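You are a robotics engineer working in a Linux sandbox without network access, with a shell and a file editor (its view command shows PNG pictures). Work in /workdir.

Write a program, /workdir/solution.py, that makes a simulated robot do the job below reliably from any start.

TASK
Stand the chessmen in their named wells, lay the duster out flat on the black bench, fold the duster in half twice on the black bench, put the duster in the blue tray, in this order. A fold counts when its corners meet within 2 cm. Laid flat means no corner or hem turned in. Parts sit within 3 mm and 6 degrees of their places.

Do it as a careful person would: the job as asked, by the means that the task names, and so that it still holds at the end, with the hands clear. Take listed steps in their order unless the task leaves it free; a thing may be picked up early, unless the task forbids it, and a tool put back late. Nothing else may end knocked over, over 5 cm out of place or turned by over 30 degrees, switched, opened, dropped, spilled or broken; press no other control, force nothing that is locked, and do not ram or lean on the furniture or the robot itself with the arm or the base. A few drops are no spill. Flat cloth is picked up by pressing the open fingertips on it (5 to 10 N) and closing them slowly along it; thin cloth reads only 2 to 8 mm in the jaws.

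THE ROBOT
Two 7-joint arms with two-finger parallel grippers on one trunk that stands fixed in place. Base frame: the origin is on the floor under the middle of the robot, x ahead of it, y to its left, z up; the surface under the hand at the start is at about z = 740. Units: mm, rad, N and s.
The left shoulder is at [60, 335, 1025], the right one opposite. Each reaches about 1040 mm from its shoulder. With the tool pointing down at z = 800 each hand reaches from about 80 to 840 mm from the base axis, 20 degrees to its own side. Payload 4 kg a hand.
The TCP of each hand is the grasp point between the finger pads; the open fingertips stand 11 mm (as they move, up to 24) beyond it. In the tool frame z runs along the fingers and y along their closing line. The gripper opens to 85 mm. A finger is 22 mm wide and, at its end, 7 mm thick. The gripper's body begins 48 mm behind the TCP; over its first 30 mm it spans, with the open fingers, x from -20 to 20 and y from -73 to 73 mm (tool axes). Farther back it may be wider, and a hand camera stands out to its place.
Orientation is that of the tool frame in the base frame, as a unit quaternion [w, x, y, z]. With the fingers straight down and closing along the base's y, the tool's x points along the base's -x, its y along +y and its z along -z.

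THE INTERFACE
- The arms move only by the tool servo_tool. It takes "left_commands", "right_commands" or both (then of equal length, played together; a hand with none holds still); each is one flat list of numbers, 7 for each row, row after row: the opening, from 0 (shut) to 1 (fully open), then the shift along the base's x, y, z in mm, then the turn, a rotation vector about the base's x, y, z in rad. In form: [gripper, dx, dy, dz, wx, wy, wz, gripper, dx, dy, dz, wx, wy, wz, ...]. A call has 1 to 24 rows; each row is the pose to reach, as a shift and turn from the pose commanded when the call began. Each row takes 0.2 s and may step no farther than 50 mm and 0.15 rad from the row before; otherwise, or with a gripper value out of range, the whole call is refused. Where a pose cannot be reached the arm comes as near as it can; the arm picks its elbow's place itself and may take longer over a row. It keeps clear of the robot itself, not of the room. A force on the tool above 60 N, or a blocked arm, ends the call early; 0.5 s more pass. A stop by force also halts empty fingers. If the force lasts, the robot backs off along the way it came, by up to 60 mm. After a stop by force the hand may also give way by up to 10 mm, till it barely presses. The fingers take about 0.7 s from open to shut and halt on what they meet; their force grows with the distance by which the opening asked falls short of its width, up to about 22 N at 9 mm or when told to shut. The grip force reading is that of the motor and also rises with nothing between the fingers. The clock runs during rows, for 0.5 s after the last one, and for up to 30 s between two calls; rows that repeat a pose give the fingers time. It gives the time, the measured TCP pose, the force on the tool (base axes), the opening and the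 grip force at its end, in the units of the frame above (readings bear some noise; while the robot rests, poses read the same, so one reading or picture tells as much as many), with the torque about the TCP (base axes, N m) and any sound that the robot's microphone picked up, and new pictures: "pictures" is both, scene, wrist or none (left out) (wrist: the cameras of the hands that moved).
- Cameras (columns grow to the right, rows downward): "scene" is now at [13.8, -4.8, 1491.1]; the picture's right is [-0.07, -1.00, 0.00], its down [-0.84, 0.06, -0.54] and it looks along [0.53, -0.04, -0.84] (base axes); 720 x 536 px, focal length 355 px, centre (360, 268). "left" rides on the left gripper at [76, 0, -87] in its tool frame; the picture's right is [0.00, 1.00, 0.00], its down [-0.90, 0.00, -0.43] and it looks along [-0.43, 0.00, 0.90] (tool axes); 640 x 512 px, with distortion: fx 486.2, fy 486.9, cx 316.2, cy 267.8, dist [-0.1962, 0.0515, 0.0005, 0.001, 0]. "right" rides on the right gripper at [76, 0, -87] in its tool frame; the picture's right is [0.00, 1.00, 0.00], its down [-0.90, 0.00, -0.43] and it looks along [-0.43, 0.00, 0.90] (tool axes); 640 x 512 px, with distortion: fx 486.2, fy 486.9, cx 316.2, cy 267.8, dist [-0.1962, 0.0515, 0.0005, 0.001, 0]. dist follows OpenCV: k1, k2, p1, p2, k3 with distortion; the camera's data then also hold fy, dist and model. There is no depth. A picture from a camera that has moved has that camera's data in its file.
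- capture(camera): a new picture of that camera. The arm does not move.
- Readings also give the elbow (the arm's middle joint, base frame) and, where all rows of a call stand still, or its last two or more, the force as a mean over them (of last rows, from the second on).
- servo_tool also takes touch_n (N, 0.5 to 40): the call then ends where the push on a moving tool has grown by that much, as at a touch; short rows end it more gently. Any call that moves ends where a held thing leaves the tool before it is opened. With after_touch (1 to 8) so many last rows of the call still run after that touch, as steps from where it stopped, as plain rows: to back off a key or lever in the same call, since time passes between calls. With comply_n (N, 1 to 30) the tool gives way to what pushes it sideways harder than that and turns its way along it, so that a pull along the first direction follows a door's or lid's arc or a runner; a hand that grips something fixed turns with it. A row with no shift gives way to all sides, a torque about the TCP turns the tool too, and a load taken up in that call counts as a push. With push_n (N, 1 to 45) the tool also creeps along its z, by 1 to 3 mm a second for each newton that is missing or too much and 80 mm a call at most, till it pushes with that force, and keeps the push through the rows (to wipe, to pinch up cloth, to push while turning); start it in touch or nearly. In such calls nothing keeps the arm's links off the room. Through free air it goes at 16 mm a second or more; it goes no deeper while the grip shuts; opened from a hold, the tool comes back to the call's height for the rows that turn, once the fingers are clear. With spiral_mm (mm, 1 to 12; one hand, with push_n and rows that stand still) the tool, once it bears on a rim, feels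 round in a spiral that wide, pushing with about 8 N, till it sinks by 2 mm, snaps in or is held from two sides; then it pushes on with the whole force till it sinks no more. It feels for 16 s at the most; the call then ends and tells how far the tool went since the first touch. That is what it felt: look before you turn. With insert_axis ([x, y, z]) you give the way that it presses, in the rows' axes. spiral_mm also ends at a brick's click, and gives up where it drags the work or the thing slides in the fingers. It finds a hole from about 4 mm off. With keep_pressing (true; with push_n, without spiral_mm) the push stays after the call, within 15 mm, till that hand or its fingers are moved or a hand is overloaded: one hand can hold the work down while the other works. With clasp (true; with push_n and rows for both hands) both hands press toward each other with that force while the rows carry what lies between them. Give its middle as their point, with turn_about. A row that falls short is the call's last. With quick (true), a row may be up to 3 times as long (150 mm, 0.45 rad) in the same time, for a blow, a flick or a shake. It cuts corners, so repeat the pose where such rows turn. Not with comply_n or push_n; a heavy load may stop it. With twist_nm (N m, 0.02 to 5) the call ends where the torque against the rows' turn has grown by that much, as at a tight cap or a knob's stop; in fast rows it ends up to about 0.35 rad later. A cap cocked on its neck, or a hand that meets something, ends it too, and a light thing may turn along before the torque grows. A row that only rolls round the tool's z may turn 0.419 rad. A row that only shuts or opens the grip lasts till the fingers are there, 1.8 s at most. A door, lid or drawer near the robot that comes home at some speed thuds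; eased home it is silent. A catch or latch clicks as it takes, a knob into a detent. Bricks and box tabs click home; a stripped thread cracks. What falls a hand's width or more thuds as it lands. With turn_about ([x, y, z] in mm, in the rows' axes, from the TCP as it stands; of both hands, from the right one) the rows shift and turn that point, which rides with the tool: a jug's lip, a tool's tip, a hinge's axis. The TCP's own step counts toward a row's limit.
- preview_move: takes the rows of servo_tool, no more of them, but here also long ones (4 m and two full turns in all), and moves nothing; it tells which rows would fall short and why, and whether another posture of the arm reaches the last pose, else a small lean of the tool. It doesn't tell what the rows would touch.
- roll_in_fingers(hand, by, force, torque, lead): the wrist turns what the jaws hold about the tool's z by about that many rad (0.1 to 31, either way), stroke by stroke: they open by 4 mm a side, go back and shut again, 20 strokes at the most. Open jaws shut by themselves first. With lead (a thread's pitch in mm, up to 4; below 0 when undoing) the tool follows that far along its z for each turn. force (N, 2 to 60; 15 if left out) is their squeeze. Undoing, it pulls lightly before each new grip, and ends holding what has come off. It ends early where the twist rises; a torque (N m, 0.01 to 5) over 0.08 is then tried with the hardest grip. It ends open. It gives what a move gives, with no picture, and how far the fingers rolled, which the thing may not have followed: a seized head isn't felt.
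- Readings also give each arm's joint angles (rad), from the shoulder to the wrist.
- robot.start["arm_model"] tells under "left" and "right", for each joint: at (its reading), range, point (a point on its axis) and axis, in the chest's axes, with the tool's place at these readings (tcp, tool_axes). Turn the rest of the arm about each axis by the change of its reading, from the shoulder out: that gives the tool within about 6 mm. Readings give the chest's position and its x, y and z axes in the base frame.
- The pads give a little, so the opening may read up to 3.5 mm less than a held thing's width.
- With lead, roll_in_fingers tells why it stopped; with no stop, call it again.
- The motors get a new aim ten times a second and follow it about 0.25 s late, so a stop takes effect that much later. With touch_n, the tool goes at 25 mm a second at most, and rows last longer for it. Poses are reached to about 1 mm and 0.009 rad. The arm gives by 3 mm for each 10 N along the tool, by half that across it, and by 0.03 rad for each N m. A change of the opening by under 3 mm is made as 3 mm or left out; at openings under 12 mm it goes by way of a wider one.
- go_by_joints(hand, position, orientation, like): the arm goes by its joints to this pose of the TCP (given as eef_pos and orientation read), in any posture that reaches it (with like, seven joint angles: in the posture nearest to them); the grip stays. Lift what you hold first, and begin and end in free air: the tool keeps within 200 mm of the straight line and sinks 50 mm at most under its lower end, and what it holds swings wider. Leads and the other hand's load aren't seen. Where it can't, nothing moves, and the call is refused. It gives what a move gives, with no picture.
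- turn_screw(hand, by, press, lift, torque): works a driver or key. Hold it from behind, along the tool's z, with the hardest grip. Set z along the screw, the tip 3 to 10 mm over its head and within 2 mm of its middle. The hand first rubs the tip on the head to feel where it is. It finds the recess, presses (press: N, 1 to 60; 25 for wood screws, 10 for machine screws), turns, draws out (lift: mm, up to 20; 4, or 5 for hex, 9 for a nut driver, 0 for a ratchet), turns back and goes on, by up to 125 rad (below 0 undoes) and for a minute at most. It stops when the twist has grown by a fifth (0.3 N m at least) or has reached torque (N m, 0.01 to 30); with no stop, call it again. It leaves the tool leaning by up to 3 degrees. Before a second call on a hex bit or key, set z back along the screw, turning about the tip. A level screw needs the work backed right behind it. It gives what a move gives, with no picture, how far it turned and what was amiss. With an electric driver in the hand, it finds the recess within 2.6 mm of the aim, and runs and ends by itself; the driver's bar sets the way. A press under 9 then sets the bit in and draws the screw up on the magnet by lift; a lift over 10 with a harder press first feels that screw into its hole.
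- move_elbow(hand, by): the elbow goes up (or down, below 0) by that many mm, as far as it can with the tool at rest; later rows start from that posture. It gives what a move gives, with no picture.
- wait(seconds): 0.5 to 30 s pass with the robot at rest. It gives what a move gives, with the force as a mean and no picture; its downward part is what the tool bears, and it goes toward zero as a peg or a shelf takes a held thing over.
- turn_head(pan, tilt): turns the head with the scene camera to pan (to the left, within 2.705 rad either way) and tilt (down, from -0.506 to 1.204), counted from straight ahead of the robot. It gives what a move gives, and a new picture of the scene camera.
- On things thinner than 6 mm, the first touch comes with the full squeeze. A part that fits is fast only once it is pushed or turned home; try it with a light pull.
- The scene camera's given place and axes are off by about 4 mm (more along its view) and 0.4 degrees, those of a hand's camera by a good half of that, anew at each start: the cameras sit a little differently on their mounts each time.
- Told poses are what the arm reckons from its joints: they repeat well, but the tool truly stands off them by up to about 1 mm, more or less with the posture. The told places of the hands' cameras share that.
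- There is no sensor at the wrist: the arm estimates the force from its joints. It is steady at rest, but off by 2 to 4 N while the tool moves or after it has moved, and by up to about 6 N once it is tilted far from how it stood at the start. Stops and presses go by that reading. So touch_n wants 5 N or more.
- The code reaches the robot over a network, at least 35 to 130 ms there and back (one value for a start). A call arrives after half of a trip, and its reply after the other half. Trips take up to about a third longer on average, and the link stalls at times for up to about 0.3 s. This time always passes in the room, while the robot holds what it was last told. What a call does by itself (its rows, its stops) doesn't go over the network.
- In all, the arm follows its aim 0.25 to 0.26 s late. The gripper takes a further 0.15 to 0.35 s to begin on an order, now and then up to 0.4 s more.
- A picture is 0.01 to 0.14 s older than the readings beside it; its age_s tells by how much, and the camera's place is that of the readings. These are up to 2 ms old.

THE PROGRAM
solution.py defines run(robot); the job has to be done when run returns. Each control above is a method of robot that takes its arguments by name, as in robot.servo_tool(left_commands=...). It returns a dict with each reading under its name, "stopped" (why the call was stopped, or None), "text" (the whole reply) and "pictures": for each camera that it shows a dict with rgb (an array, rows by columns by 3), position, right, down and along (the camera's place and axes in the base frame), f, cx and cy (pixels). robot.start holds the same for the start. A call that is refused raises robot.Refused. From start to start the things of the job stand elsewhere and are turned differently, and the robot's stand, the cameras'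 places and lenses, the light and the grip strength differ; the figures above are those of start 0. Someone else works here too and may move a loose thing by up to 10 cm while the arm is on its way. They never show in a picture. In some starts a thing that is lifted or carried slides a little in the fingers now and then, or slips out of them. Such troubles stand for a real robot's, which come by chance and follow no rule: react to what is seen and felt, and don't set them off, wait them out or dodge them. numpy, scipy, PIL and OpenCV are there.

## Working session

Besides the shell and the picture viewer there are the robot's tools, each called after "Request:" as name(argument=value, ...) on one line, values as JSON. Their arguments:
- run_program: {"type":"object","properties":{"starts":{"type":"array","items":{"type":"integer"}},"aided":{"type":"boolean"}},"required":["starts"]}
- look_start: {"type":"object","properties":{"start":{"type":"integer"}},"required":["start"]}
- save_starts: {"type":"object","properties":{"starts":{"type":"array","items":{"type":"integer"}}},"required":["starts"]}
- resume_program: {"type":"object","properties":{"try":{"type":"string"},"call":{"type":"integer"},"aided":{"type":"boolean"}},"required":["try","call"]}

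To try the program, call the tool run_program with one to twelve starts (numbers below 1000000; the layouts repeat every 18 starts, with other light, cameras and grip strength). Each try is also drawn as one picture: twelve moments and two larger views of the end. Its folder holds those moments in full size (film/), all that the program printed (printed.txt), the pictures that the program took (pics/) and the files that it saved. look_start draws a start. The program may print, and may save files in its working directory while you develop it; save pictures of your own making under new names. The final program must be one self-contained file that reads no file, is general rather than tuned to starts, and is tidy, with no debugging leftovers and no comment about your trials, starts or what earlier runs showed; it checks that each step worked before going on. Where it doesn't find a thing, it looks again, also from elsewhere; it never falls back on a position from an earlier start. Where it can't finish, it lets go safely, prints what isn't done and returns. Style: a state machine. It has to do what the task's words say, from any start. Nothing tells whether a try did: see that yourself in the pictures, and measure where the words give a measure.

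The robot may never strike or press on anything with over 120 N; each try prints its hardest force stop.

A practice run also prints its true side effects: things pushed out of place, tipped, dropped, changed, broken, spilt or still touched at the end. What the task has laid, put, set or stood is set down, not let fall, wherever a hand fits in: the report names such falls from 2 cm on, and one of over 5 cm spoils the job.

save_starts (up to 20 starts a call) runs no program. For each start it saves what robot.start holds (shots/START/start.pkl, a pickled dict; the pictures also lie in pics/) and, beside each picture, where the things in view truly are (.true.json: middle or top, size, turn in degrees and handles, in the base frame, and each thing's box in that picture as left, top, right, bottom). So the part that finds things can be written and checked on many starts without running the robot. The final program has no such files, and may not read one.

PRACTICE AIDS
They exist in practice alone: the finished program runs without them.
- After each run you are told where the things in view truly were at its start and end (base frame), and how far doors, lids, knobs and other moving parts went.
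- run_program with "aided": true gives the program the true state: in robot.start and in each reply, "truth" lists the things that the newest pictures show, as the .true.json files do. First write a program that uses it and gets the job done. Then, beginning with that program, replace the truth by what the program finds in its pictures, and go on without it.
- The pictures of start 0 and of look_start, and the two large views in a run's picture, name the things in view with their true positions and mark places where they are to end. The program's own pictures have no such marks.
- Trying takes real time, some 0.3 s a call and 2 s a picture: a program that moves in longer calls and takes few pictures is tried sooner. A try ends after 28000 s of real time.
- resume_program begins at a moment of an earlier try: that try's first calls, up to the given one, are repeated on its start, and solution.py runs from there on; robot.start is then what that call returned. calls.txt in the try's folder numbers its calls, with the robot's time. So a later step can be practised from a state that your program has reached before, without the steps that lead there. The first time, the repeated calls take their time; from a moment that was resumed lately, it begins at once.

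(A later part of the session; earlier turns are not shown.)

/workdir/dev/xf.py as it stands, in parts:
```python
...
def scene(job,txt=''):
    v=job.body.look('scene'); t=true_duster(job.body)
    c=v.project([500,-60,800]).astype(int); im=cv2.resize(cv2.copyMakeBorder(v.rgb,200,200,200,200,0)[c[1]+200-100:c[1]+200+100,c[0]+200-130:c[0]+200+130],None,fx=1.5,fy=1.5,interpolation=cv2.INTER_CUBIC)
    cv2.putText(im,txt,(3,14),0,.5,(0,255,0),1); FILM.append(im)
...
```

```bash
cd /workdir && cat src/a_head.py src/b_arm.py src/c_view.py src/d_colour.py
```

```text
"""Stand the chessmen in their wells, then lay out, fold and put away the duster.

Units are mm, rad and N, in the robot's base frame. The job is a state machine (class Job);
every state looks before it acts and checks its own result.
"""
import contextlib
import itertools

import cv2
import numpy as np
from scipy import ndimage
from scipy.optimize import least_squares, linear_sum_assignment
from scipy.spatial.transform import Rotation

UP = np.array([0.0, 0.0, 1.0])
BENCH_Z = 740.0


class Setback(Exception):
    """A step did not work; the state machine looks again and retries."""


# ---------------------------------------------------------------- geometry

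def unit(v):
    v = np.asarray(v, float)
    return v / max(np.linalg.norm(v), 1e-9)


def wrap(angle, period=2 * np.pi):
    return (angle + period / 2) % period - period / 2


def heading(angle):
    return np.array([np.cos(angle), np.sin(angle)])


def bearing(v):
    return float(np.arctan2(v[1], v[0]))


def left_of(v):
    return np.array([-v[1], v[0]])


def at_height(xy, z):
    """Points in the plane, lifted to height z."""
    xy = np.asarray(xy, float)[..., :2]
    return np.concatenate([xy, np.broadcast_to(z, xy.shape[:-1])[..., None]], -1)


def turn(rotvec):
    return Rotation.from_rotvec(rotvec).as_matrix()


def turn_z(angle):
    return turn([0.0, 0.0, angle])


def rotvec_of(matrix):
    return Rotation.from_matrix(matrix).as_rotvec()


TOOL_DOWN = np.diag([-1.0, 1.0, -1.0])


def tool_frame(yaw, lean=0.0):
    """Fingers down, the camera looking toward `yaw`; `lean` swings the fingers that way too."""
    return turn_z(yaw) @ TOOL_DOWN @ turn([0.0, -lean, 0.0])


def swing_and_yaw(frame):
    """Splits a tool frame into a swing away from straight down and a yaw."""
    axis = np.cross(-UP, frame[:, 2])
    swing = unit(axis) * np.arctan2(np.linalg.norm(axis), -frame[2, 2])
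    return swing, bearing(-(turn(-swing) @ frame)[:, 0])


# ---------------------------------------------------------------- arms

FULL_OPENING = 85.0
UPPER_ARM, FOREARM, WRIST_TO_TCP = 421.0, 314.4, 309.5
ROWS_PER_CALL = 20


def fingertip_reach(opening):
    """How far the fingertips stand beyond the TCP at this opening."""
    return np.interp(opening, [0, 20, 43, 65, 85], [24.0, 23.6, 21.6, 17.5, 11.0])


class Arm:
    """One arm: its readings, what it can reach, and straight paths for it."""

    def __init__(self, body, name):
        self.body, self.name = body, name
        self.side = 1 if name == 'left' else -1
        self.shoulder = np.array([60.0, 335.0 * self.side, 1025.0])
        self.grip = min(self.opening, FULL_OPENING)

    def reading(self, key):
        return np.array(self.body.readings[f'{self.name}_{key}'], float)

    @property
    def position(self):
        return self.reading('eef_pos')

    @property
    def frame(self):
        return Rotation.from_quat(np.roll(self.reading('orientation'), -1)).as_matrix()

    @property
    def opening(self):
        return float(self.reading('opening'))

    @property
    def fingertips(self):
        return self.position + fingertip_reach(self.opening) * self.frame[:, 2]

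    @property
    def roll(self):
        return np.pi - self.side * self.reading('joint angles')[6]

    def posture(self, position, frame):
        """With the elbow up: shoulder-to-wrist span, wrist bend, wrist roll (0..2 pi), and the
        upper arm's bearing and rise."""
        reach = np.asarray(position, float) - WRIST_TO_TCP * frame[:, 2] - self.shoulder
        span = np.linalg.norm(reach)
        cos_rise = (UPPER_ARM ** 2 + span ** 2 - FOREARM ** 2) / (2 * UPPER_ARM * span)
        rise = np.arccos(np.clip(cos_rise, -1, 1)) + np.arcsin(reach[2] / span)
        elbow = UPPER_ARM * np.append(np.cos(rise) * unit(reach[:2]), np.sin(rise))
        forearm = unit(reach - elbow)
        hinge = unit(np.cross(forearm, frame[:, 2]))
        bend = np.arccos(np.clip(forearm @ frame[:, 2], -1, 1))
        roll = np.arctan2(-hinge @ frame[:, 0], hinge @ frame[:, 1]) % (2 * np.pi)
        return span, bend, roll, bearing(reach), rise

    def can_reach(self, position, frame):
        span, bend, roll, _, _ = self.posture(position, frame)
        return 256 < span < 718 and 0.25 < bend < 1.95 and abs(roll - np.pi) < 2.85

    def strain(self, position, frame):
        """Zero for an easy pose, one at the limit of a joint; an upright upper arm adds a little."""
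        span, bend, roll, _, rise = self.posture(position, frame)
        return max(0, (span - 640) / 75, (330 - span) / 70, (bend - 1.6) / 0.35, (0.6 - bend) / 0.35,
                   (abs(roll - np.pi) - 1.9) / 0.8, min((rise - 1.25) / 0.35, 0.7))

    def high_elbow(self, position, frame):
        _, _, _, toward, rise = self.posture(position, frame)
        return self.shoulder + UPPER_ARM * np.append(np.cos(rise) * heading(toward), np.sin(rise))

    def links(self, position, frame):
        """Points along the arm and the hand, and at the camera, with the elbow up."""
        elbow = self.high_elbow(position, frame)
        wrist, steps = position - WRIST_TO_TCP * frame[:, 2], np.linspace(0, 1, 9)[:, None]
        bumps = position + np.array([(50, 0, -105), (45, 0, -160), (0, 25, -70), (0, -25, -70)]) @ frame.T
        return np.concatenate([elbow + 0.5 * steps[::2] * (self.shoulder - elbow), elbow + steps * (wrist - elbow),
                               wrist + 0.7 * steps * (position - wrist), bumps])

    def raise_elbow(self):
        """Swings the elbow up, out of the other arm's way, if it has drifted aside."""
        if np.linalg.norm(self.reading('elbow') - self.high_elbow(self.position, self.frame)) > 45:
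            before=self.reading('elbow') #DBG
            self.body.call('move_elbow', hand=self.name, by=150)
            flog('  elbow',self.name,before,self.reading('elbow'),self.high_elbow(self.position, self.frame)) #DBG

    def straighten(self):
        """Brings the elbow back up if the arm has wound itself into an odd posture."""
        joints = self.reading('joint angles')
        span, bend, roll, toward, rise = self.posture(self.position, self.frame)
        if max(abs(joints[0] + self.side * toward), abs(joints[2]), abs(joints[4])) > 1.3:
            elbow = np.arccos(np.clip((span ** 2 - UPPER_ARM ** 2 - FOREARM ** 2) / (2 * UPPER_ARM * FOREARM), -1, 1))
            like = [-self.side * toward, np.pi / 2 - rise, 0, elbow, 0, bend, self.side * (np.pi - roll)]
            flog('straighten',self.name,joints,np.array(like)) #DBG
            self.body.call('go_by_joints', hand=self.name, position=self.position.tolist(),
                           orientation=self.reading('orientation').tolist(), like=[float(q) for q in like])

    def path(self, waypoints, step=45.0, start=None):
        """Rows (grip, position, frame) through waypoints (position, frame), either may be None.

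        The wrist turns the way round that keeps its last joint in range.
        """
        position, frame, roll = self.position if start is None else start, self.frame, self.roll
        swing, yaw = swing_and_yaw(frame)
        toward = bearing(position - WRIST_TO_TCP * frame[:, 2] - self.reading('elbow'))
        rows = []
        for goal, goal_frame in waypoints:
            goal = position if goal is None else np.asarray(goal, float)
            keep_frame = goal_frame is None
            goal_frame = frame if keep_frame else goal_frame
            goal_swing, goal_yaw = swing_and_yaw(goal_frame)
            _, _, goal_roll, goal_toward, _ = self.posture(goal, goal_frame)
            expected = 0.0 if keep_frame else goal_roll - roll + wrap(goal_toward - toward)
            yaw_change = expected + wrap(goal_yaw - yaw - expected)
            swing_change = np.linalg.norm(goal_swing - swing)
            count = int(np.ceil(max(np.linalg.norm(goal - position) / step,
                                    (abs(yaw_change) + swing_change) / 0.14, 1)))
            for t in np.arange(1, count + 1) / count:
                between = turn(swing + t * (goal_swing - swing)) @ tool_frame(yaw + t * yaw_change)
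                rows.append((self.grip, position + t * (goal - position), between))
            roll += yaw_change - wrap(goal_toward - toward)
            position, frame, swing, yaw, toward = goal, goal_frame, goal_swing, goal_yaw, goal_toward
        return rows

    def move(self, *waypoints, step=45.0, grip=None):
        if grip is not None:
            self.grip = grip
        self.body.play({self: self.path(waypoints, step)})

    def shift(self, by, step=45.0, **options):
        """A straight move relative to the commanded pose. Tells whether it was stopped."""
        count = int(np.clip(np.ceil(np.linalg.norm(by) / step), 1, 24))
        rows = [[self.grip / FULL_OPENING, *np.multiply(by, (k + 1) / count), 0, 0, 0]
                for k in range(count)]
        return self.body.servo({self: rows}, **options)

    def set_grip(self, opening, rows=1, **options):
        steps = np.linspace(self.grip, opening, rows + 1)[1:]
        self.grip = opening
        self.body.servo({self: [[g / FULL_OPENING, 0, 0, 0, 0, 0, 0] for g in steps]}, **options)


class Body:
    """The robot: both arms, the head and the cameras."""

    def __init__(self, robot):
        self.robot = robot
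        self.readings = dict(robot.start)
        self.left, self.right = Arm(self, 'left'), Arm(self, 'right')
        self.arms = (self.left, self.right)
        self.mount_errors = {}

    def call(self, control, **arguments):
        try:
            reply = getattr(self.robot, control)(**arguments)
        except self.robot.Refused as refusal:
            raise Setback(f'{control} was refused: {refusal}') from refusal
        self.readings.update(reply)
        trace(self,control,arguments) #DBG
        return reply

    def servo(self, rows_by_arm, **options):
        commands = {f'{arm.name}_commands': [float(v) for row in rows for v in row]
                    for arm, rows in rows_by_arm.items()}
        return bool(self.call('servo_tool', **commands, **options)['stopped'])

    def play(self, paths, tolerance=8.0):
        """Plays the arms' paths together, and raises a Setback if one does not get there."""
        count = max(len(path) for path in paths.values())
        bases = {arm: (arm.position, arm.frame) for arm in paths}
        for first in range(0, count, ROWS_PER_CALL):
            rows = {arm: [] for arm in paths}
            for arm, path in paths.items():
                origin, origin_frame = bases[arm]
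                for k in range(first, min(first + ROWS_PER_CALL, count)):
                    grip, position, frame = path[min(k, len(path) - 1)]
                    rows[arm].append([grip / FULL_OPENING, *(position - origin),
                                      *rotvec_of(frame @ origin_frame.T)])
                arm.grip, bases[arm] = grip, (position, frame)
            stopped = self.servo(rows)
            for arm, (position, frame) in bases.items():
                if (np.linalg.norm(arm.position - position) > tolerance
                        or np.linalg.norm(rotvec_of(frame @ arm.frame.T)) > 0.08):
                    why = self.readings['stopped'] if stopped else 'out of reach'
                    flog('short',arm.name,arm.position,position,rotvec_of(frame @ arm.frame.T)*57,arm.reading('joint angles'),self.readings['stopped']) #DBG
                    raise Setback(f'the {arm.name} hand did not arrive: {why}')

    def other(self, arm):
        return self.left if arm is self.right else self.right

    def gap_between(self, poses):
        """How near the middle lines of the two arms come, given a pose for each."""
        left, right = (arm.links(*poses[arm]) for arm in self.arms)
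        return np.linalg.norm(left[:, None] - right, axis=2).min()

    def look(self, camera):
        picture = self.call('capture', camera=camera)['pictures'][camera]
        return View(picture, self.mount_errors.get(camera))

    def aim_head(self, point):
        """Turns the head toward a point and returns its view."""
        pan = bearing(point)
        tilt = min(np.arctan2(1490.0 - point[2], np.hypot(point[0], point[1])), 1.2)
        return View(self.call('turn_head', pan=pan, tilt=float(tilt))['pictures']['scene'])


# ---------------------------------------------------------------- pictures

class View:
    """A picture without lens distortion, and its pinhole camera."""

    def __init__(self, picture, mount_error=None):
        self.rgb = np.ascontiguousarray(picture['rgb'])
        self.valid = np.ones(self.rgb.shape[:2], bool)
        self.f = float(picture['f'])
        self.centre = np.array([picture['cx'], picture['cy']], float)
        if 'dist' in picture:
            self._undistort(picture)
        axes = np.array([picture[k] for k in ('right', 'down', 'along')], float).T
        self.told = np.array(picture['position'], float), Rotation.from_matrix(axes).as_matrix()
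        self.correct(np.zeros(6) if mount_error is None else mount_error)

    def _undistort(self, picture, border=45):
        height, width = self.valid.shape
        lens = np.array([[self.f, 0, self.centre[0]],
                         [0, picture.get('fy', self.f), self.centre[1]], [0, 0, 1]])
        self.centre = self.centre + border
        pinhole = np.array([[self.f, 0, self.centre[0]], [0, self.f, self.centre[1]], [0, 0, 1]])
        u, v = cv2.initUndistortRectifyMap(lens, np.array(picture['dist'], float), None, pinhole,
                                           (width + 2 * border, height + 2 * border), cv2.CV_32FC1)
        self.rgb = cv2.remap(self.rgb, u, v, cv2.INTER_LINEAR, borderMode=cv2.BORDER_REPLICATE)
        self.valid = (u > 1) & (u < width - 2) & (v > 1) & (v < height - 2)

    def correct(self, mount_error):
        """Applies the camera's mounting error: a shift and a turn in its own axes."""
        position, axes = self.told
        self.position = position + axes @ mount_error[:3]
        self.axes = axes @ turn(mount_error[3:])

    def project(self, points):
        local = (np.asarray(points, float) - self.position) @ self.axes
        return self.centre + self.f * local[..., :2] / np.maximum(local[..., 2:], 1.0)

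    def rays(self, pixels):
        return at_height((np.asarray(pixels, float) - self.centre) / self.f, 1.0) @ self.axes.T

    def on_plane(self, pixels, z):
        rays = self.rays(pixels)
        return self.position + rays * (z - self.position[2]) / np.minimum(rays[..., 2:], -1e-3)

    def sample(self, image, points):
        """The image's values where these points appear; zero outside the picture."""
        pixels = self.project(points).astype(np.float32)
        return pick(image, pixels)

    def sees(self, points):
        return self.sample(self.valid, points) > 0.99


def pick(image, pixels):
    """Bilinear samples of an image at an array of pixel positions."""
    image = np.asarray(image, np.float32)
    flat = np.asarray(pixels, np.float32).reshape(-1, 2)
    width = 1024
    padded = np.resize(flat, (-(-max(len(flat), 1) // width), width, 2))
    values = cv2.remap(image, padded, None, cv2.INTER_LINEAR).reshape(-1, *image.shape[2:])
    return values[:len(flat)].reshape(np.shape(pixels)[:-1] + image.shape[2:])


def channels(view):
    return cv2.GaussianBlur(view.rgb.astype(np.float32), (0, 0), 0.6).transpose(2, 0, 1)


def cleaned(mask, smallest):
    """The mask without specks and pinholes of fewer pixels than `smallest`."""
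    for _ in range(2):
        _, labels, stats, _ = cv2.connectedComponentsWithStats(mask.astype(np.uint8))
        mask = ~(mask & (stats[:, cv2.CC_STAT_AREA] >= smallest)[labels])
    return mask


def red_mask(view):
    r, g, b = channels(view)
    excess = r - np.maximum(g, b)
    core = cleaned((excess > 0.42 * r) & (excess > 20) & (g - b < 0.2 * excess), 6)
    plateau = cv2.dilate(np.where(core, excess, 0), np.ones((5, 5)))
    glint = (np.minimum(g, b) > 75) & (excess > 0.12 * r + 8) & (g - b < 0.45 * excess)
    grown = core | glint | ((plateau > 0) & (excess > 0.5 * plateau))
    mask = ndimage.binary_propagation(core, mask=grown & (ndimage.distance_transform_edt(~core) < 9))
    return cleaned(mask & (glint | (excess > 0.45 * plateau)), 25) & view.valid


def yellow_mask(view):
    r, g, b = channels(view)
    excess = g - b
    core = cleaned((excess > 0.42 * g) & (excess > 18) & (g > 0.68 * r), 25)
    plateau = cv2.dilate(excess, np.ones((5, 5)))
    faint = (excess > 0.2 * g + 3) & (g > 0.62 * r) & (excess > 0.5 * plateau)
    near = ndimage.distance_transform_edt(~core) < 14
    mask = ndimage.binary_propagation(core, mask=core | (faint & near))
    mask &= (excess > 0.5 * plateau) | ndimage.binary_erosion(ndimage.binary_fill_holes(mask), iterations=3)
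    holes = ndimage.binary_fill_holes(mask)
    return (mask | holes & ~grow(cleaned(holes & (excess < 0.1 * g), 150), 2)) & view.valid


def blue_mask(view):
    r, g, b = channels(view)
    return cleaned((b - r > 0.35 * b) & (b - r > 25), 25) & view.valid


def paleness(view):
    """Log brightness of the weakest colour: high on the stand and the leaflet."""
    return np.log(channels(view).min(0) + 10)


def signed_distance(mask):
    """Pixels to the mask's outline, negative inside."""
    def distance(m):
        return cv2.distanceTransform(m.astype(np.uint8), cv2.DIST_L2, cv2.DIST_MASK_PRECISE)
    field = np.where(mask, 0.5 - distance(mask), distance(~mask) - 0.5)
    return cv2.GaussianBlur(field.astype(np.float32), (0, 0), 1.0)


def grow(mask, radius):
    size = 2 * int(radius) + 1
    disc = cv2.getStructuringElement(cv2.MORPH_ELLIPSE, (size, size))
    return cv2.dilate(mask.astype(np.uint8), disc) > 0


def blobs(mask, smallest=1):
    """The mask's connected parts as arrays of pixels, the largest first."""
    count, labels, stats, _ = cv2.connectedComponentsWithStats(mask.astype(np.uint8))
    order = sorted(range(1, count), key=lambda k: -stats[k, cv2.CC_STAT_AREA])
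    return [np.argwhere(labels == k)[:, ::-1] for k in order
            if stats[k, cv2.CC_STAT_AREA] >= smallest]


def silhouette(view, parts):
    """The pixels covered by convex parts, each given by its vertices."""
    mask = np.zeros(view.valid.shape, np.uint8)
    for part in parts:
        pixels = np.clip(view.project(part), -4000, 4000)
        cv2.fillConvexPoly(mask, cv2.convexHull(np.round(pixels * 8).astype(np.int32)), 1, shift=3)
    return mask > 0


class Plan:
    """A square grid over part of the bench; rows run along x, columns along y."""

    def __init__(self, low, high, cell):
        self.low, self.cell = np.array(low, float), cell
        axes = [np.arange(a, b, cell) for a, b in zip(low, high)]
        self.points = np.stack(np.meshgrid(*axes, indexing='ij'), -1)
        self.shape = self.points.shape[:2]

    def holds(self, xy):
        return bool(np.all((self.low < xy) & (xy < self.points[-1, -1])))

    def of(self, view, image, z=BENCH_Z):
        return view.sample(image, at_height(self.points, z))

    def pixels(self, xy):
        return ((np.asarray(xy, float)[..., :2] - self.low) / self.cell)[..., ::-1]

    def places(self, pixels):
        return self.low + self.cell * np.asarray(pixels, float)[..., ::-1]

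    def value(self, image, xy):
        return pick(image, self.pixels(xy))
```

```bash
cd /workdir && cat src/g_hand.py src/j_workplace.py src/z_job.py; cat dev/t.py
```

```text
# ---------------------------------------------------------------- the hand's shape

def finger_boxes(opening):
    """Boxes (low and high corner, tool frame) around the pads, fingers and their links."""
    tip, pad = fingertip_reach(opening), opening / 2
    one_side = [((-11, pad, tip - 38), (11, pad + 7.5, tip)),
                ((-8, pad, tip - 38), (8, pad + 13, tip - 5)),
                ((-18, max(pad - 6, 0), tip - 44), (18, pad + 24, tip - 37)),
                ((-18, max(pad - 6, 0), tip - 52), (18, pad + 32, tip - 44)),
                ((-20, max(pad - 20, 0), tip - 60), (20, min(pad + 36, 74), tip - 52)),
                ((-20, max(pad - 20, 0), tip - 68), (20, min(pad + 40, 74), tip - 60)),
                ((-20, 0, tip - 78), (20, min(pad + 46, 74), tip - 68)),
                ((-20, 0, -100), (20, 63 + 0.12 * opening, tip - 78))]
    other_side = [((a[0], -b[1], a[2]), (b[0], -a[1], b[2])) for a, b in one_side]
    return np.array(one_side + other_side, float)


WRIST_BOXES = np.array([((-38, -38, -150), (38, 38, -85)), ((-52, -20, -128), (0, 20, -80)),
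                        ((30, -24, -128), (100, 24, -76)), ((0, -48, -195), (90, 48, -125)),
                        ((-48, -48, -360), (48, 48, -150))], float)


def hand_boxes(opening):
    return np.concatenate([finger_boxes(opening), WRIST_BOXES])


def hand_clearance(position, frame, opening, points):
    """The least distance from the hand to any of the points."""
    local = (points - position) @ frame
    local = local[(np.abs(local[:, :2]).max(1) < 140) & (local[:, 2] < 65)]
    if len(local) == 0:
        return 40.0
    boxes = hand_boxes(opening)
    outside = np.maximum(np.maximum(boxes[:, 0] - local[:, None], local[:, None] - boxes[:, 1]), 0)
    return min(float(np.sqrt((outside ** 2).sum(2).min())), 40.0)


def hand_corners(position, frame, boxes):
    return [position + block(*box.T) @ frame.T for box in boxes]


def lowest_point(position, frame, opening):
    boxes = hand_boxes(opening)
    return position[2] + np.minimum(boxes[:, 0] * frame[2], boxes[:, 1] * frame[2]).sum(1).min()


def fingers_in(view, arm):
    """The pixels of a hand's own camera that its fingers cover."""
    parts = hand_corners(arm.position, arm.frame, finger_boxes(max(arm.opening, 0))[[0, 1, 2, 3, 8, 9, 10, 11]])
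    return grow(silhouette(view, parts), 8)


def arms_in(view, arms):
    """The pixels that these arms cover in the view of a camera that they do not carry."""
    parts = []
    for arm in arms:
        joints = [arm.shoulder - 170 * UP, arm.shoulder, arm.reading('elbow'),
                  arm.position - WRIST_TO_TCP * arm.frame[:, 2]]
        for a, b in zip(joints, joints[1:]):
            parts += [ball(62, a + t * (b - a)) for t in np.linspace(0, 1, 12)]
        parts += hand_corners(arm.position, arm.frame, hand_boxes(arm.opening))
    ahead = [part for part in parts if ((part - view.position) @ view.axes[:, 2]).min() > 10]
    return grow(silhouette(view, ahead), 3)


# ---------------------------------------------------------------- the other things on the bench

LEAFLET_WIDTH, LEAFLET_DEPTH, LEAFLET_HEIGHT = 420.0, 195.0, 265.0
BENCH_PLAN = Plan((150, -860), (1150, 860), 4.0)


def white_mask(view, hidden):
    """Bright, nearly colourless pixels."""
    colours, pale = channels(view), paleness(view)
    under = view.sample(pale, at_height(BENCH_PLAN.points[40:130, 110:320], BENCH_Z))
    return (pale > np.median(under) + 0.45) & (colours.min(0) > 0.68 * colours.max(0)) & ~hidden


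class Leaflet:
    """The tent card at the back of the bench, given by the ends of its front foot."""

    def __init__(self, right_end, left_end):
        along = unit(left_end - right_end)
        spare = max(LEAFLET_WIDTH - np.linalg.norm(left_end - right_end), 0) + 5
        start, back = right_end - spare * along, -left_of(along)
        length = np.linalg.norm(left_end - right_end) + 2 * spare
        u, v = np.meshgrid(np.linspace(0, length, 36), np.linspace(0, LEAFLET_DEPTH, 41))
        rise = LEAFLET_HEIGHT * (1 - np.abs(2 * v / LEAFLET_DEPTH - 1))
        sheet = at_height(start + u[..., None] * along + v[..., None] * back, BENCH_Z + rise)
        self.points = sheet.reshape(-1, 3)
        self.solid = sheet[::20, ::35].reshape(-1, 3)


def find_leaflet(view, hidden):
    """Finds the straight front foot of the largest white thing."""
    white = cleaned(white_mask(view, hidden), 40)
    face = BENCH_PLAN.of(view, white) > 0.5
    face = cv2.morphologyEx(face.astype(np.uint8), cv2.MORPH_CLOSE, np.ones((5, 5))) > 0
    face[:75] = False
    found = blobs(face, 1500)
    if not found:
        return None
    columns = np.unique(found[0][:, 0])
    foot = BENCH_PLAN.places([(c, found[0][found[0][:, 0] == c, 1].min()) for c in columns])
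    lines = [np.abs((foot - a) @ left_of(unit(b - a))) < 5
             for a, b in itertools.combinations(foot[::5], 2) if abs(bearing(b - a) - np.pi / 2) < 0.8]
    if not lines:
        return None
    on_line = foot[max(lines, key=np.sum)]
    return Leaflet(on_line[0], on_line[-1])


def red_spots(view, mask):
    """Rough places of the red things in a mask; a long blob gives one for each end."""
    spots = []
    for pixels in blobs(mask, 12):
        places = view.on_plane(pixels, BENCH_Z + 25)[:, :2]
        area = len(pixels) * (np.linalg.norm(view.on_plane(pixels[0], BENCH_Z) - view.position) / view.f) ** 2
        if area > 250 and 150 < places[:, 0].mean() < 900 and abs(places[:, 1].mean()) < 800:
            spots.append(places.mean(0))
    return spots


# ---------------------------------------------------------------- the workplace

CAMERA_IN_TOOL = np.array([76.0, 0.0, -87.0])


class Workplace:
    """What is known about the bench, and safe ways over it."""

    def __init__(self, robot):
        self.body = Body(robot)
        self.left, self.right = self.body.arms
        self.front = self.stand = self.leaflet = self.tray = None
        self.labels = None   # the name of each well
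        self.seated = set()  # the wells that have their chessmen
        self.loose = []      # the other chessmen
        self.spots = []      # red things that are not recognised yet
        self.heap = None     # points on the duster, while it is only in the way
        self.failures = 0    # setbacks since the job last got on
        self.chance = np.random.default_rng(0)

    def whim(self):
        """A cost by chance that grows with the failures, so that a plan that failed is not just repeated."""
        return self.chance.uniform(0, min(self.failures, 4))

    def seated_man(self, well):
        return Man(KINDS[self.labels[well]], self.stand.place(WELLS[well], WELL_FLOOR), turn_z(self.stand.yaw))

    @property
    def men(self):
        return self.loose + [self.seated_man(well) for well in self.seated]

    def loose_places(self):
        return [man.middle[:2] for man in self.loose] + self.spots

    def obstacles(self, but=None):
        """Points on everything that the hands must keep clear of."""
        points = [np.zeros((0, 3)), *(man.envelope for man in self.men if man is not but)]
        points += [Man(KINDS['KING'], at_height(spot, BENCH_Z), np.eye(3)).envelope for spot in self.spots]
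        if self.stand:
            points.append(self.stand.place(Plan(-Stand.half, Stand.half + 1, 10).points.reshape(-1, 2)))
        if self.leaflet:
            points.append(self.leaflet.points)
        if self.tray:
            points.append(self.tray.place(edge_model(Tray.half, 0)[0][::2]))
        if self.heap is not None:
            points.append(self.heap)
        return np.concatenate(points)

    def travel(self, arm, goal, frame, load=None, step=45.0):
        """Goes up, over and down to a pose, at the lowest height that is clear.

        `load` holds points of what is carried, in the tool frame.
        """
        goal, start, points = np.asarray(goal, float), arm.position, self.obstacles()
        outward = unit((start + goal)[:2] / 2 - arm.shoulder[:2])

        def safe(position, row_frame):
            if (not 250 < arm.posture(position, row_frame)[0] < 728
                    or lowest_point(position, row_frame, arm.grip) < BENCH_Z + 14
                    or hand_clearance(position, row_frame, arm.grip, points) < 14):
                return False
            if load is None:
                return True
            carried = position + load @ row_frame.T
            near = points[np.linalg.norm(points - carried.mean(0), axis=1) < 80]
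            return (carried[:, 2].min() > BENCH_Z + 14
                    and np.linalg.norm(near[:, None] - carried, axis=2).min(initial=np.inf) > 14)

        lowest = min(start[2], goal[2])
        for rise, bow in itertools.product(np.arange(0, 330, 20), (0, 70)):
            height = lowest + rise
            first, last = at_height(start, max(height, start[2])), at_height(goal, max(height, goal[2]))
            across = [(last, frame)]
            if bow:
                across.insert(0, ((first + last) / 2 + at_height(bow * outward, 0), None))
            if all(safe(*row[1:]) for row in arm.path(across, 25.0, start=first)):
                ends = [(first, None)] if first[2] > start[2] + 1 else []
                return arm.move(*ends, *across, *([(goal, frame)] if last[2] > goal[2] + 1 else []), step=step)
        raise Setback(f'there is no clear way for the {arm.name} hand')

    def park(self, *arms):
        """Takes the hands out of the head camera's view of the bench."""
        for arm in arms or self.body.arms:
            place = np.array([380.0, 560.0 if arm is self.left else -480.0, 1060.0])
            if np.linalg.norm(arm.position - place) > 20:
                self.travel(arm, place, tool_frame(arm.side * np.pi / 2))
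                arm.straighten()

    def look_poses(self, arm, target, distance, slant, yaws, lean=0.0):
        """Hand poses (yaw, position, frame) from which its camera sees the target `slant` off the vertical."""
        points, poses = self.obstacles(), []
        for yaw in yaws:
            frame = tool_frame(yaw, max(slant - 0.42, lean))
            eye = target + distance * at_height(-np.sin(slant) * heading(yaw), np.cos(slant))
            position = eye - frame @ CAMERA_IN_TOOL
            if arm.can_reach(position, frame) and hand_clearance(position, frame, arm.grip, points) > 18:
                poses.append((yaw, position, frame))
        return poses

    def effort(self, arm, position, frame):
        """A measure of how far the wrist must turn for a pose, and of how near its limit it gets."""
        roll = arm.posture(position, frame)[2]
        return abs(roll - arm.roll) + 4 * max(abs(roll - np.pi) - 2.3, 0)

    def look_down(self, arm, target, distance):
        """A view of a place from above, and what the fingers hide in it; None if it is out of reach."""
        arm.grip = FULL_OPENING
        poses = self.look_poses(arm, target, distance, 0.1, np.arange(12) * np.pi / 6, lean=-0.3)
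        if not poses:
            return None
        self.travel(arm, *min(poses, key=lambda pose: self.effort(arm, *pose[1:]) + 2 * self.whim())[1:])
        view = self.body.look(arm.name)
        return view, fingers_in(view, arm)

    def overviews(self, point):
        """Views of the bench, each with what the robot hides in it: first the head's, then the hands'."""
        self.park()
        for aside in (0, 0.4, -0.4):
            view = self.body.aim_head(turn_z(aside) @ at_height(point, BENCH_Z))
            yield view, arms_in(view, self.body.arms)
        for arm in self.body.arms[::1 if point[1] > 0 else -1]:
            for x, y in ((400, 480), (620, 480), (620, 110), (400, 110)):
                sight = self.look_down(arm, np.array([x, arm.side * y, BENCH_Z]), 470)
                if sight:
                    yield sight
            self.park(arm)

    def known_red(self, view, margin, but=None):
        return grow(silhouette(view, [part for man in self.men if man is not but for part in man.parts]), margin)

    def note_stand(self, view, hidden):
        """Looks for the stand in an overview, and notes it if it is new or has moved."""
        stand, strength = search_stand(view, hidden, (250, -350), (850, 700))
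        flog('stand seen',stand.pose,strength) #DBG
        if strength > 0.3 and not self.stand:
            self.stand = stand
        elif strength > 0.3 and np.linalg.norm(stand.centre - self.stand.centre) > 20:
            self.stand = Stand(*stand.centre, self.stand.yaw + wrap(stand.yaw - self.stand.yaw, np.pi))
        return strength > 0.3

    def note_red(self, view, hidden):
        """Forgets the loose chessmen that an overview shows to be gone, and notes new red things."""
        red, shown = red_mask(view) & ~hidden, view.valid & ~hidden
        if self.leaflet:
            printed = silhouette(view, [self.leaflet.solid])
            red &= ~(printed & grow(white_mask(view, hidden), 3)) & ~ndimage.binary_erosion(printed, iterations=8)
        slack = 0.012 * view.f
        missing = shown & ~grow(red | yellow_mask(view), slack)
        self.loose = [man for man in self.loose
                      if np.sum(missing[outline := silhouette(view, man.parts)]) <= 0.3 * outline.sum()]
        for spot in red_spots(view, red & ~self.known_red(view, slack)):
            if all(np.linalg.norm(spot - other) > 30 for other in self.spots):
                self.spots.append(spot)
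        flog('red',len(self.loose),len(self.seated),'spots',np.array(self.spots)) #DBG

    def survey_bench(self):
        """Looks for the leaflet, the stand and the chessmen; the more has failed, the farther it looks."""
        self.spots, found = [], False
        for count, (view, hidden) in enumerate(self.overviews((480, 170))):
            found = found or self.note_stand(view, hidden)
            if count < 3 and not self.leaflet:
                self.leaflet = find_leaflet(view, hidden | grow(silhouette(view, [self.stand.solid] if found else []), 3))
            self.note_red(view, hidden)
            if found and (len(self.men) + len(self.spots) >= len(WELLS) or count >= 4 * (self.failures - 1)):
                break
        return found


# ---------------------------------------------------------------- the whole job

PATIENCE = 7  # setbacks in a row after which a part of the job is given up
MISREADINGS = (ValueError, IndexError, np.linalg.LinAlgError, cv2.error)


class Job(Chess, Cloth):
    """The state machine. A state is a method that returns the next state, or None at the end of its part."""

    def __init__(self, robot):
        super().__init__(robot)
        self.clearings = 0

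    def prepare(self):
        """Finds the bench's edge and the things on it, and measures the tray."""
        self.park()
        self.front = find_front_edge(self.body.aim_head((480, -100, BENCH_Z)))
        self.survey_bench()
        self.calibrate_on_tray()

    def clear_stand(self):
        """Takes the duster out of the way if it lies against the stand or keeps a chessman from being taken."""
        found = self.survey_bench()
        if self.heap is None or self.failures > 1:
            self.heap = None
            shape = self.examine_at(middle_of(self.spot_duster()))
            near = [np.linalg.norm(shape.outline - place, axis=1).min() < 60 for place in self.loose_places()]
            hinders = self.failures > 3 and (any(near) or len(self.men) < len(WELLS))
            flog('clear?',found and self.stand.distance(shape.outline).min(),near) #DBG
            if self.clearings < 3 and (not found or self.stand.distance(shape.outline).min() < 12 or hinders):
                self.move_duster()
                self.clearings += 1
                return self.clear_stand
            self.heap = shape.surface
        if not found:
            raise Setback('the stand is not to be seen')
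        return self.inspect if self.labels else self.calibrate

    def recover(self):
        """Sets down whatever the hands hold and raises them."""
        if self.held and self.left.opening < 4:
            self.held = None
        try:
            if self.held:
                self.put_aside()
            self.put_down()
        except Setback as setback:
            print(f'Letting go on the spot: {setback}.')
            self.let_go()
        for arm in self.body.arms:
            if arm.position[2] < BENCH_Z + 170:
                arm.shift((BENCH_Z + 175 - arm.position[2]) * UP, step=25)
            arm.straighten()

    def let_go(self):
        """Lowers each shut hand till it touches, and opens it."""
        for arm in self.body.arms:
            if arm.grip == 0 and arm.opening > 0.9:
                arm.shift((BENCH_Z + 5 - arm.fingertips[2]) * UP, step=5, touch_n=7)
                arm.set_grip(arm.opening + 20)
        self.held = None

    def work(self, first, most_states):
        """Runs the states from `first` on, and again after each setback. Tells whether they came to their end."""
        state, self.failures = first, 0
        for _ in range(most_states):
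            try:
                flog('STATE',state.__name__,'t',self.body.readings['t'],'rt',_time.time()-_T0) #DBG
                state = state()
            except (Setback, *MISREADINGS) as setback:
                print(f'Setback in {state.__name__}: {setback}.')
                setback_log(self,setback) #DBG
                state, self.failures = first, self.failures + 1
                with contextlib.suppress(Setback):
                    self.recover()
            if state is None or self.failures > PATIENCE:
                break
        with contextlib.suppress(Setback):
            self.recover()
        return state is None

    def run(self):
        chess_done = duster_done = False
        if self.work(self.prepare, 10):
            self.work(self.clear_stand, 150)
            duster_done = self.work(self.find_duster, 90)
            chess_done = self.work(self.survey, 50)
        with contextlib.suppress(Setback):
            self.park()
        if not chess_done:
            print(f'Not done: only {len(self.seated)} of the {len(WELLS)} chessmen are seen to stand in their wells.')
        if not duster_done:
            print('Not done: the duster does not lie in the tray, laid flat and folded twice.')
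        if chess_done and duster_done:
            print('Done.')


def run(robot):
    Job(robot).run()
import sys; sys.path.insert(0,'dev')
import lib
from lib import *
lib._LOG.append(sys.stdout)
import re
for run in ('046_start5','046_start13'):
    P=run_pics(run); L=open(f'runs/{run}/log.txt').read()
    ks=[k for k in P if k>(25 if run[-1]=='5' else 50)][:4]
    cal=[k for k in P][ (0 if run[-1]=='5' else 1):][:4]
    stand=Stand(583,339,np.radians(147)) if run[-1]=='5' else Stand(572,228,np.radians(57))
    views=[]
    for k in cal:
        v,arm=run_view(run,k); seen=PlateView(Stand,v,fingers_in(v,arm)); f=seen.locate(stand,3); views.append(seen)
    err,st,gap=calibrate_camera(views,stand); log(run,cal,err[:3],np.degrees(err[3:])*10,st.pose[:2],np.degrees(st.yaw),gap)
    if run[-1]=='5': err5=err
    else:
        job=Chess.__new__(Chess); job.loose=[]; job.seated=set(); job.spots=[]
        for k in [k for k in P if 62<=k<=68]:
            v,arm=run_view(run,k,err=err); job.recognise_standing(RedView(v,fingers_in(v,arm)))
        print([(m.kind.name,round(m.swelling,2)) for m in job.loose])
run='046_start5'; P=run_pics(run); ims=[]
T=[l.split() for l in open(f'runs/{run}/trace.txt')]
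held=[k for k in P if k<135 and 15<float(T[k-1][T[k-1].index('o')+1])<24]; print(held)
names=['KING']*4+['QUEEN']*3+['BISHOP']*6
for k,name in zip(held,names):
    v,arm=run_view(run,k,err=err5); red=RedView(v,fingers_in(v,arm)); kind=KINDS[name]
    x,y,z=arm.frame.T
    man=Man(kind,arm.position+(kind.grip_height+4.3)*z,arm.frame@TOOL_DOWN@turn_z(np.radians(-225)))
    lever=man.middle-arm.position
    freedom=[[*w,0,0,0] for w in (x,y,z)]+[[*np.cross(.02*w,lever),*.02*w] for w in (y,x)]
    still=fit_man(man,[red],freedom[:2]); out=[]
    for st in (still,still.moved(-3*x+7*z,-.1*y),still.moved(4*x-4*z,.15*y)):
        f=fit_man(st,[red],freedom,5,stiffness=[.1,10,.1,.1,10]); out+=[(f.position-still.position)@arm.frame,round(np.degrees(rotvec_of(f.frame@man.frame.T)@y),1),f.misfit]
    log(k,name,(still.position-man.position)@arm.frame,still.misfit,still.swelling,'|',*out)
    ims.append(overlay(red,still,360,1.6))
sheet(ims[1:11],5)
```

View /workdir/pics/m.png

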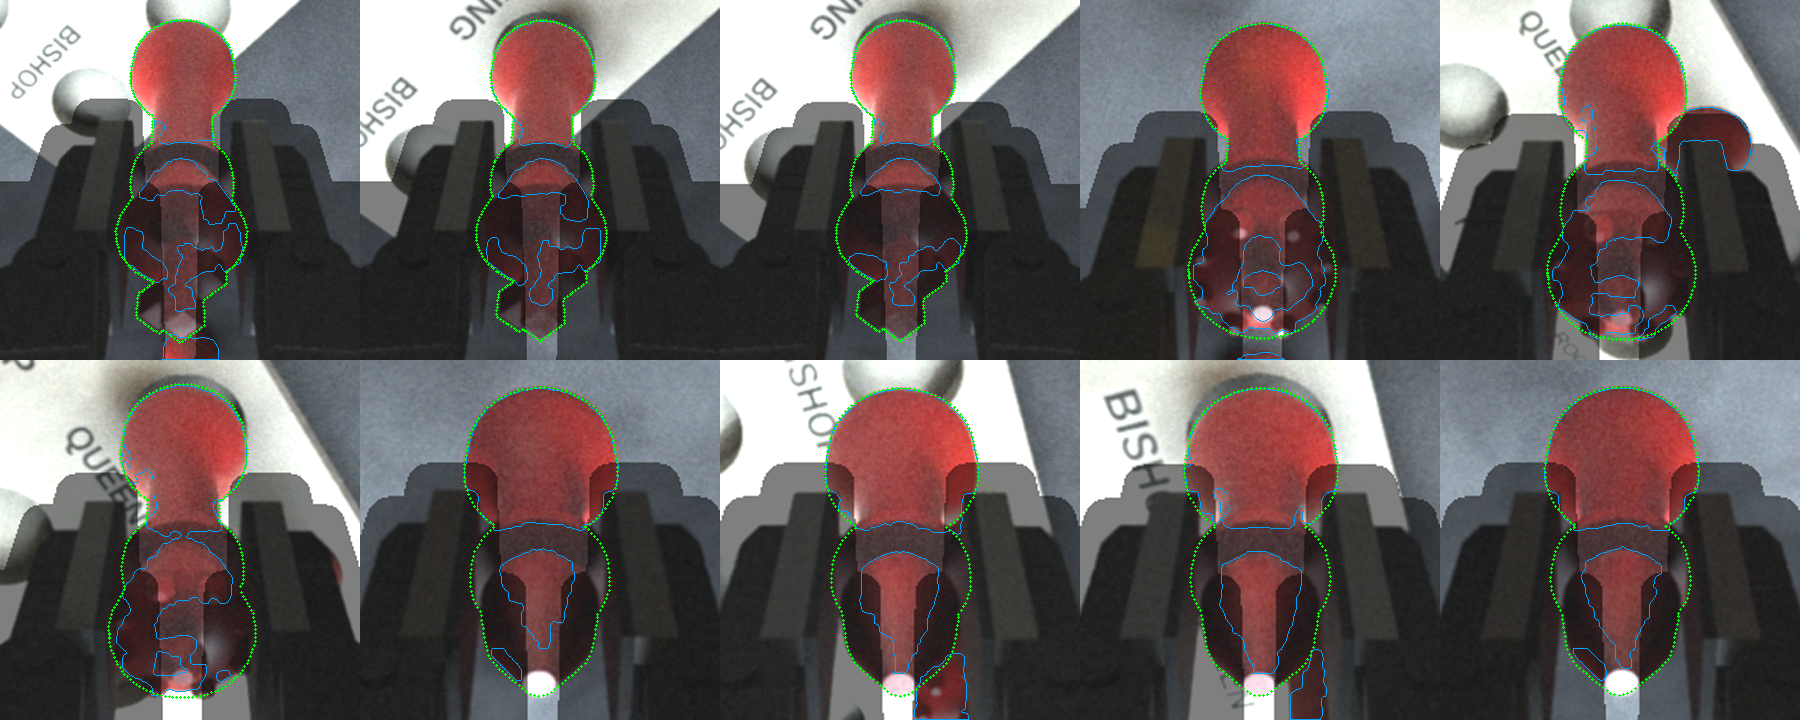

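```bash
cd /workdir && python3 -c "
import json,glob
d=json.load(open(glob.glob('shots/5/pics/*scene.true.json')[0]))
d=d if isinstance(d,list) else d.get('things',d)
for t in d[:20]: print(json.dumps(t)[:420])
" | cut -c1-420 | sed -n 1,6p; sed -n 1,30p src/f_stand.py; grep -n "true" runs/046_start5/log.txt | head -3; sed -n 126,146p src/k_chessjob.py
```

```text
{"name": "cream show stand", "centre": [583.0, 339.0, 752.0], "size": [210.0, 120.0, 24.0], "yaw": 147.0, "tilt": 0, "foot_top_z": [740.0, 764.0], "box": [218, 208, 291, 270]}
{"name": "red bishop", "centre": [361.0, 284.0, 771.0], "size": [28.0, 28.0, 63.0], "yaw": 24.0, "tilt": 0, "foot_top_z": [740.0, 803.0], "box": [254, 289, 267, 304]}
{"name": "red queen", "centre": [422.0, 173.0, 779.0], "size": [28.0, 28.0, 78.0], "yaw": -86.0, "tilt": 0, "foot_top_z": [740.0, 817.0], "box": [293, 266, 307, 285]}
{"name": "red king", "centre": [338.0, 146.0, 786.0], "size": [28.0, 28.0, 92.0], "yaw": 42.0, "tilt": 0, "foot_top_z": [740.0, 832.0], "box": [300, 291, 313, 311]}
{"name": "red bishop", "centre": [381.0, 434.0, 771.0], "size": [28.0, 28.0, 63.0], "yaw": 147.0, "tilt": 0, "foot_top_z": [740.0, 803.0], "box": [202, 284, 218, 299]}
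{"name": "red rook", "centre": [358.0, 227.0, 766.0], "size": [28.0, 28.0, 52.0], "yaw": 179.0, "tilt": 0, "foot_top_z": [740.0, 792.0], "box": [273, 289, 286, 305]}

# ---------------------------------------------------------------- the stand and the tray

STAND_TOP = BENCH_Z + 24.0
WELLS = np.array([(x, y) for y in (36.0, -20.0) for x in (-75.0, -25.0, 25.0, 75.0)])
WELL_RADIUS = 14.5
WELL_FLOOR = STAND_TOP - 8.0
LABEL_BELOW_WELL = 22.7
TRAY_FLOOR = BENCH_Z + 4.0


def edge_model(half, rounding, holes=()):
    """Points on a plate's outline and on the rims of its holes, with normals that leave the top."""
    ring = heading(np.arange(24) * np.pi / 12).T
    points = [hole + WELL_RADIUS * ring for hole in holes]
    normals = [-ring] * len(holes)
    for normal in heading(np.arange(4) * np.pi / 2).T.round():
        reach = abs(half @ left_of(normal)) - rounding
        along = np.arange(-reach, reach + 1, 5.0)[:, None] * left_of(normal)
        points.append(normal * half + along)
        normals.append(np.tile(normal, (len(along), 1)))
    points = np.concatenate(points)
    return points, np.concatenate(normals), np.arange(len(points)) < len(ring) * len(holes)


class Plate:
    """A rectangular thing on the bench."""
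    half = top = edges = None

    def __init__(self, x, y, yaw):
14:scan 0 area 0.2 floor 0.0 true 0.22 [[605.0, -20.0, 750.0], [531.0, -88.0, 741.0], [475.0, 25.0, 741.0], [574.0, 108.0, 741.0]] t 50.4 rt 42.97
18:   tip [476.4, 27.1] 14.97 [-0.59, 3.17, 0.67, 19.4, 22.34] true
143:   true {'name': 'red bishop', 'centre': [482.0, 365.0, 771.0], 'size': [28.0, 28.0, 63.0], 'yaw': 48.0, 'tilt': 87, 'foot_top_z': [750.0, 792.0]}
        elif self.failures < 3:
            raise Setback('not all the chessmen are found')
        return self.choose

    def look_round(self, spot):
        """Looks at a red thing from one side after another, till it is recognised."""
        arm, views, yaws = self.left, [], []
        arm.grip = FULL_OPENING
        others = np.reshape([man.middle[:2] for man in self.men] + [s for s in self.spots if s is not spot], (-1, 2))

        def cost(pose):
            offsets = (others - spot) @ turn_z(pose[0])[:2, :2]
            crowding = np.sum((np.abs(offsets[:, 0]) < 115) * np.maximum(42 - np.abs(offsets[:, 1]), 0))
            repeating = sum(60 * max(1.3 - abs(wrap(pose[0] - yaw)), 0) for yaw in yaws)
            return crowding + repeating + 3 * self.effort(arm, *pose[1:]) + 5 * self.whim()

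        poses = self.look_poses(arm, at_height(spot, BENCH_Z + 30), 260, 0.8, np.arange(24) * np.pi / 12)
        while poses and len(views) < 5 and any(other is spot for other in self.spots):
            yaw, position, frame = min(poses, key=cost)
            self.travel(arm, position, frame)
            yaws.append(yaw)
```

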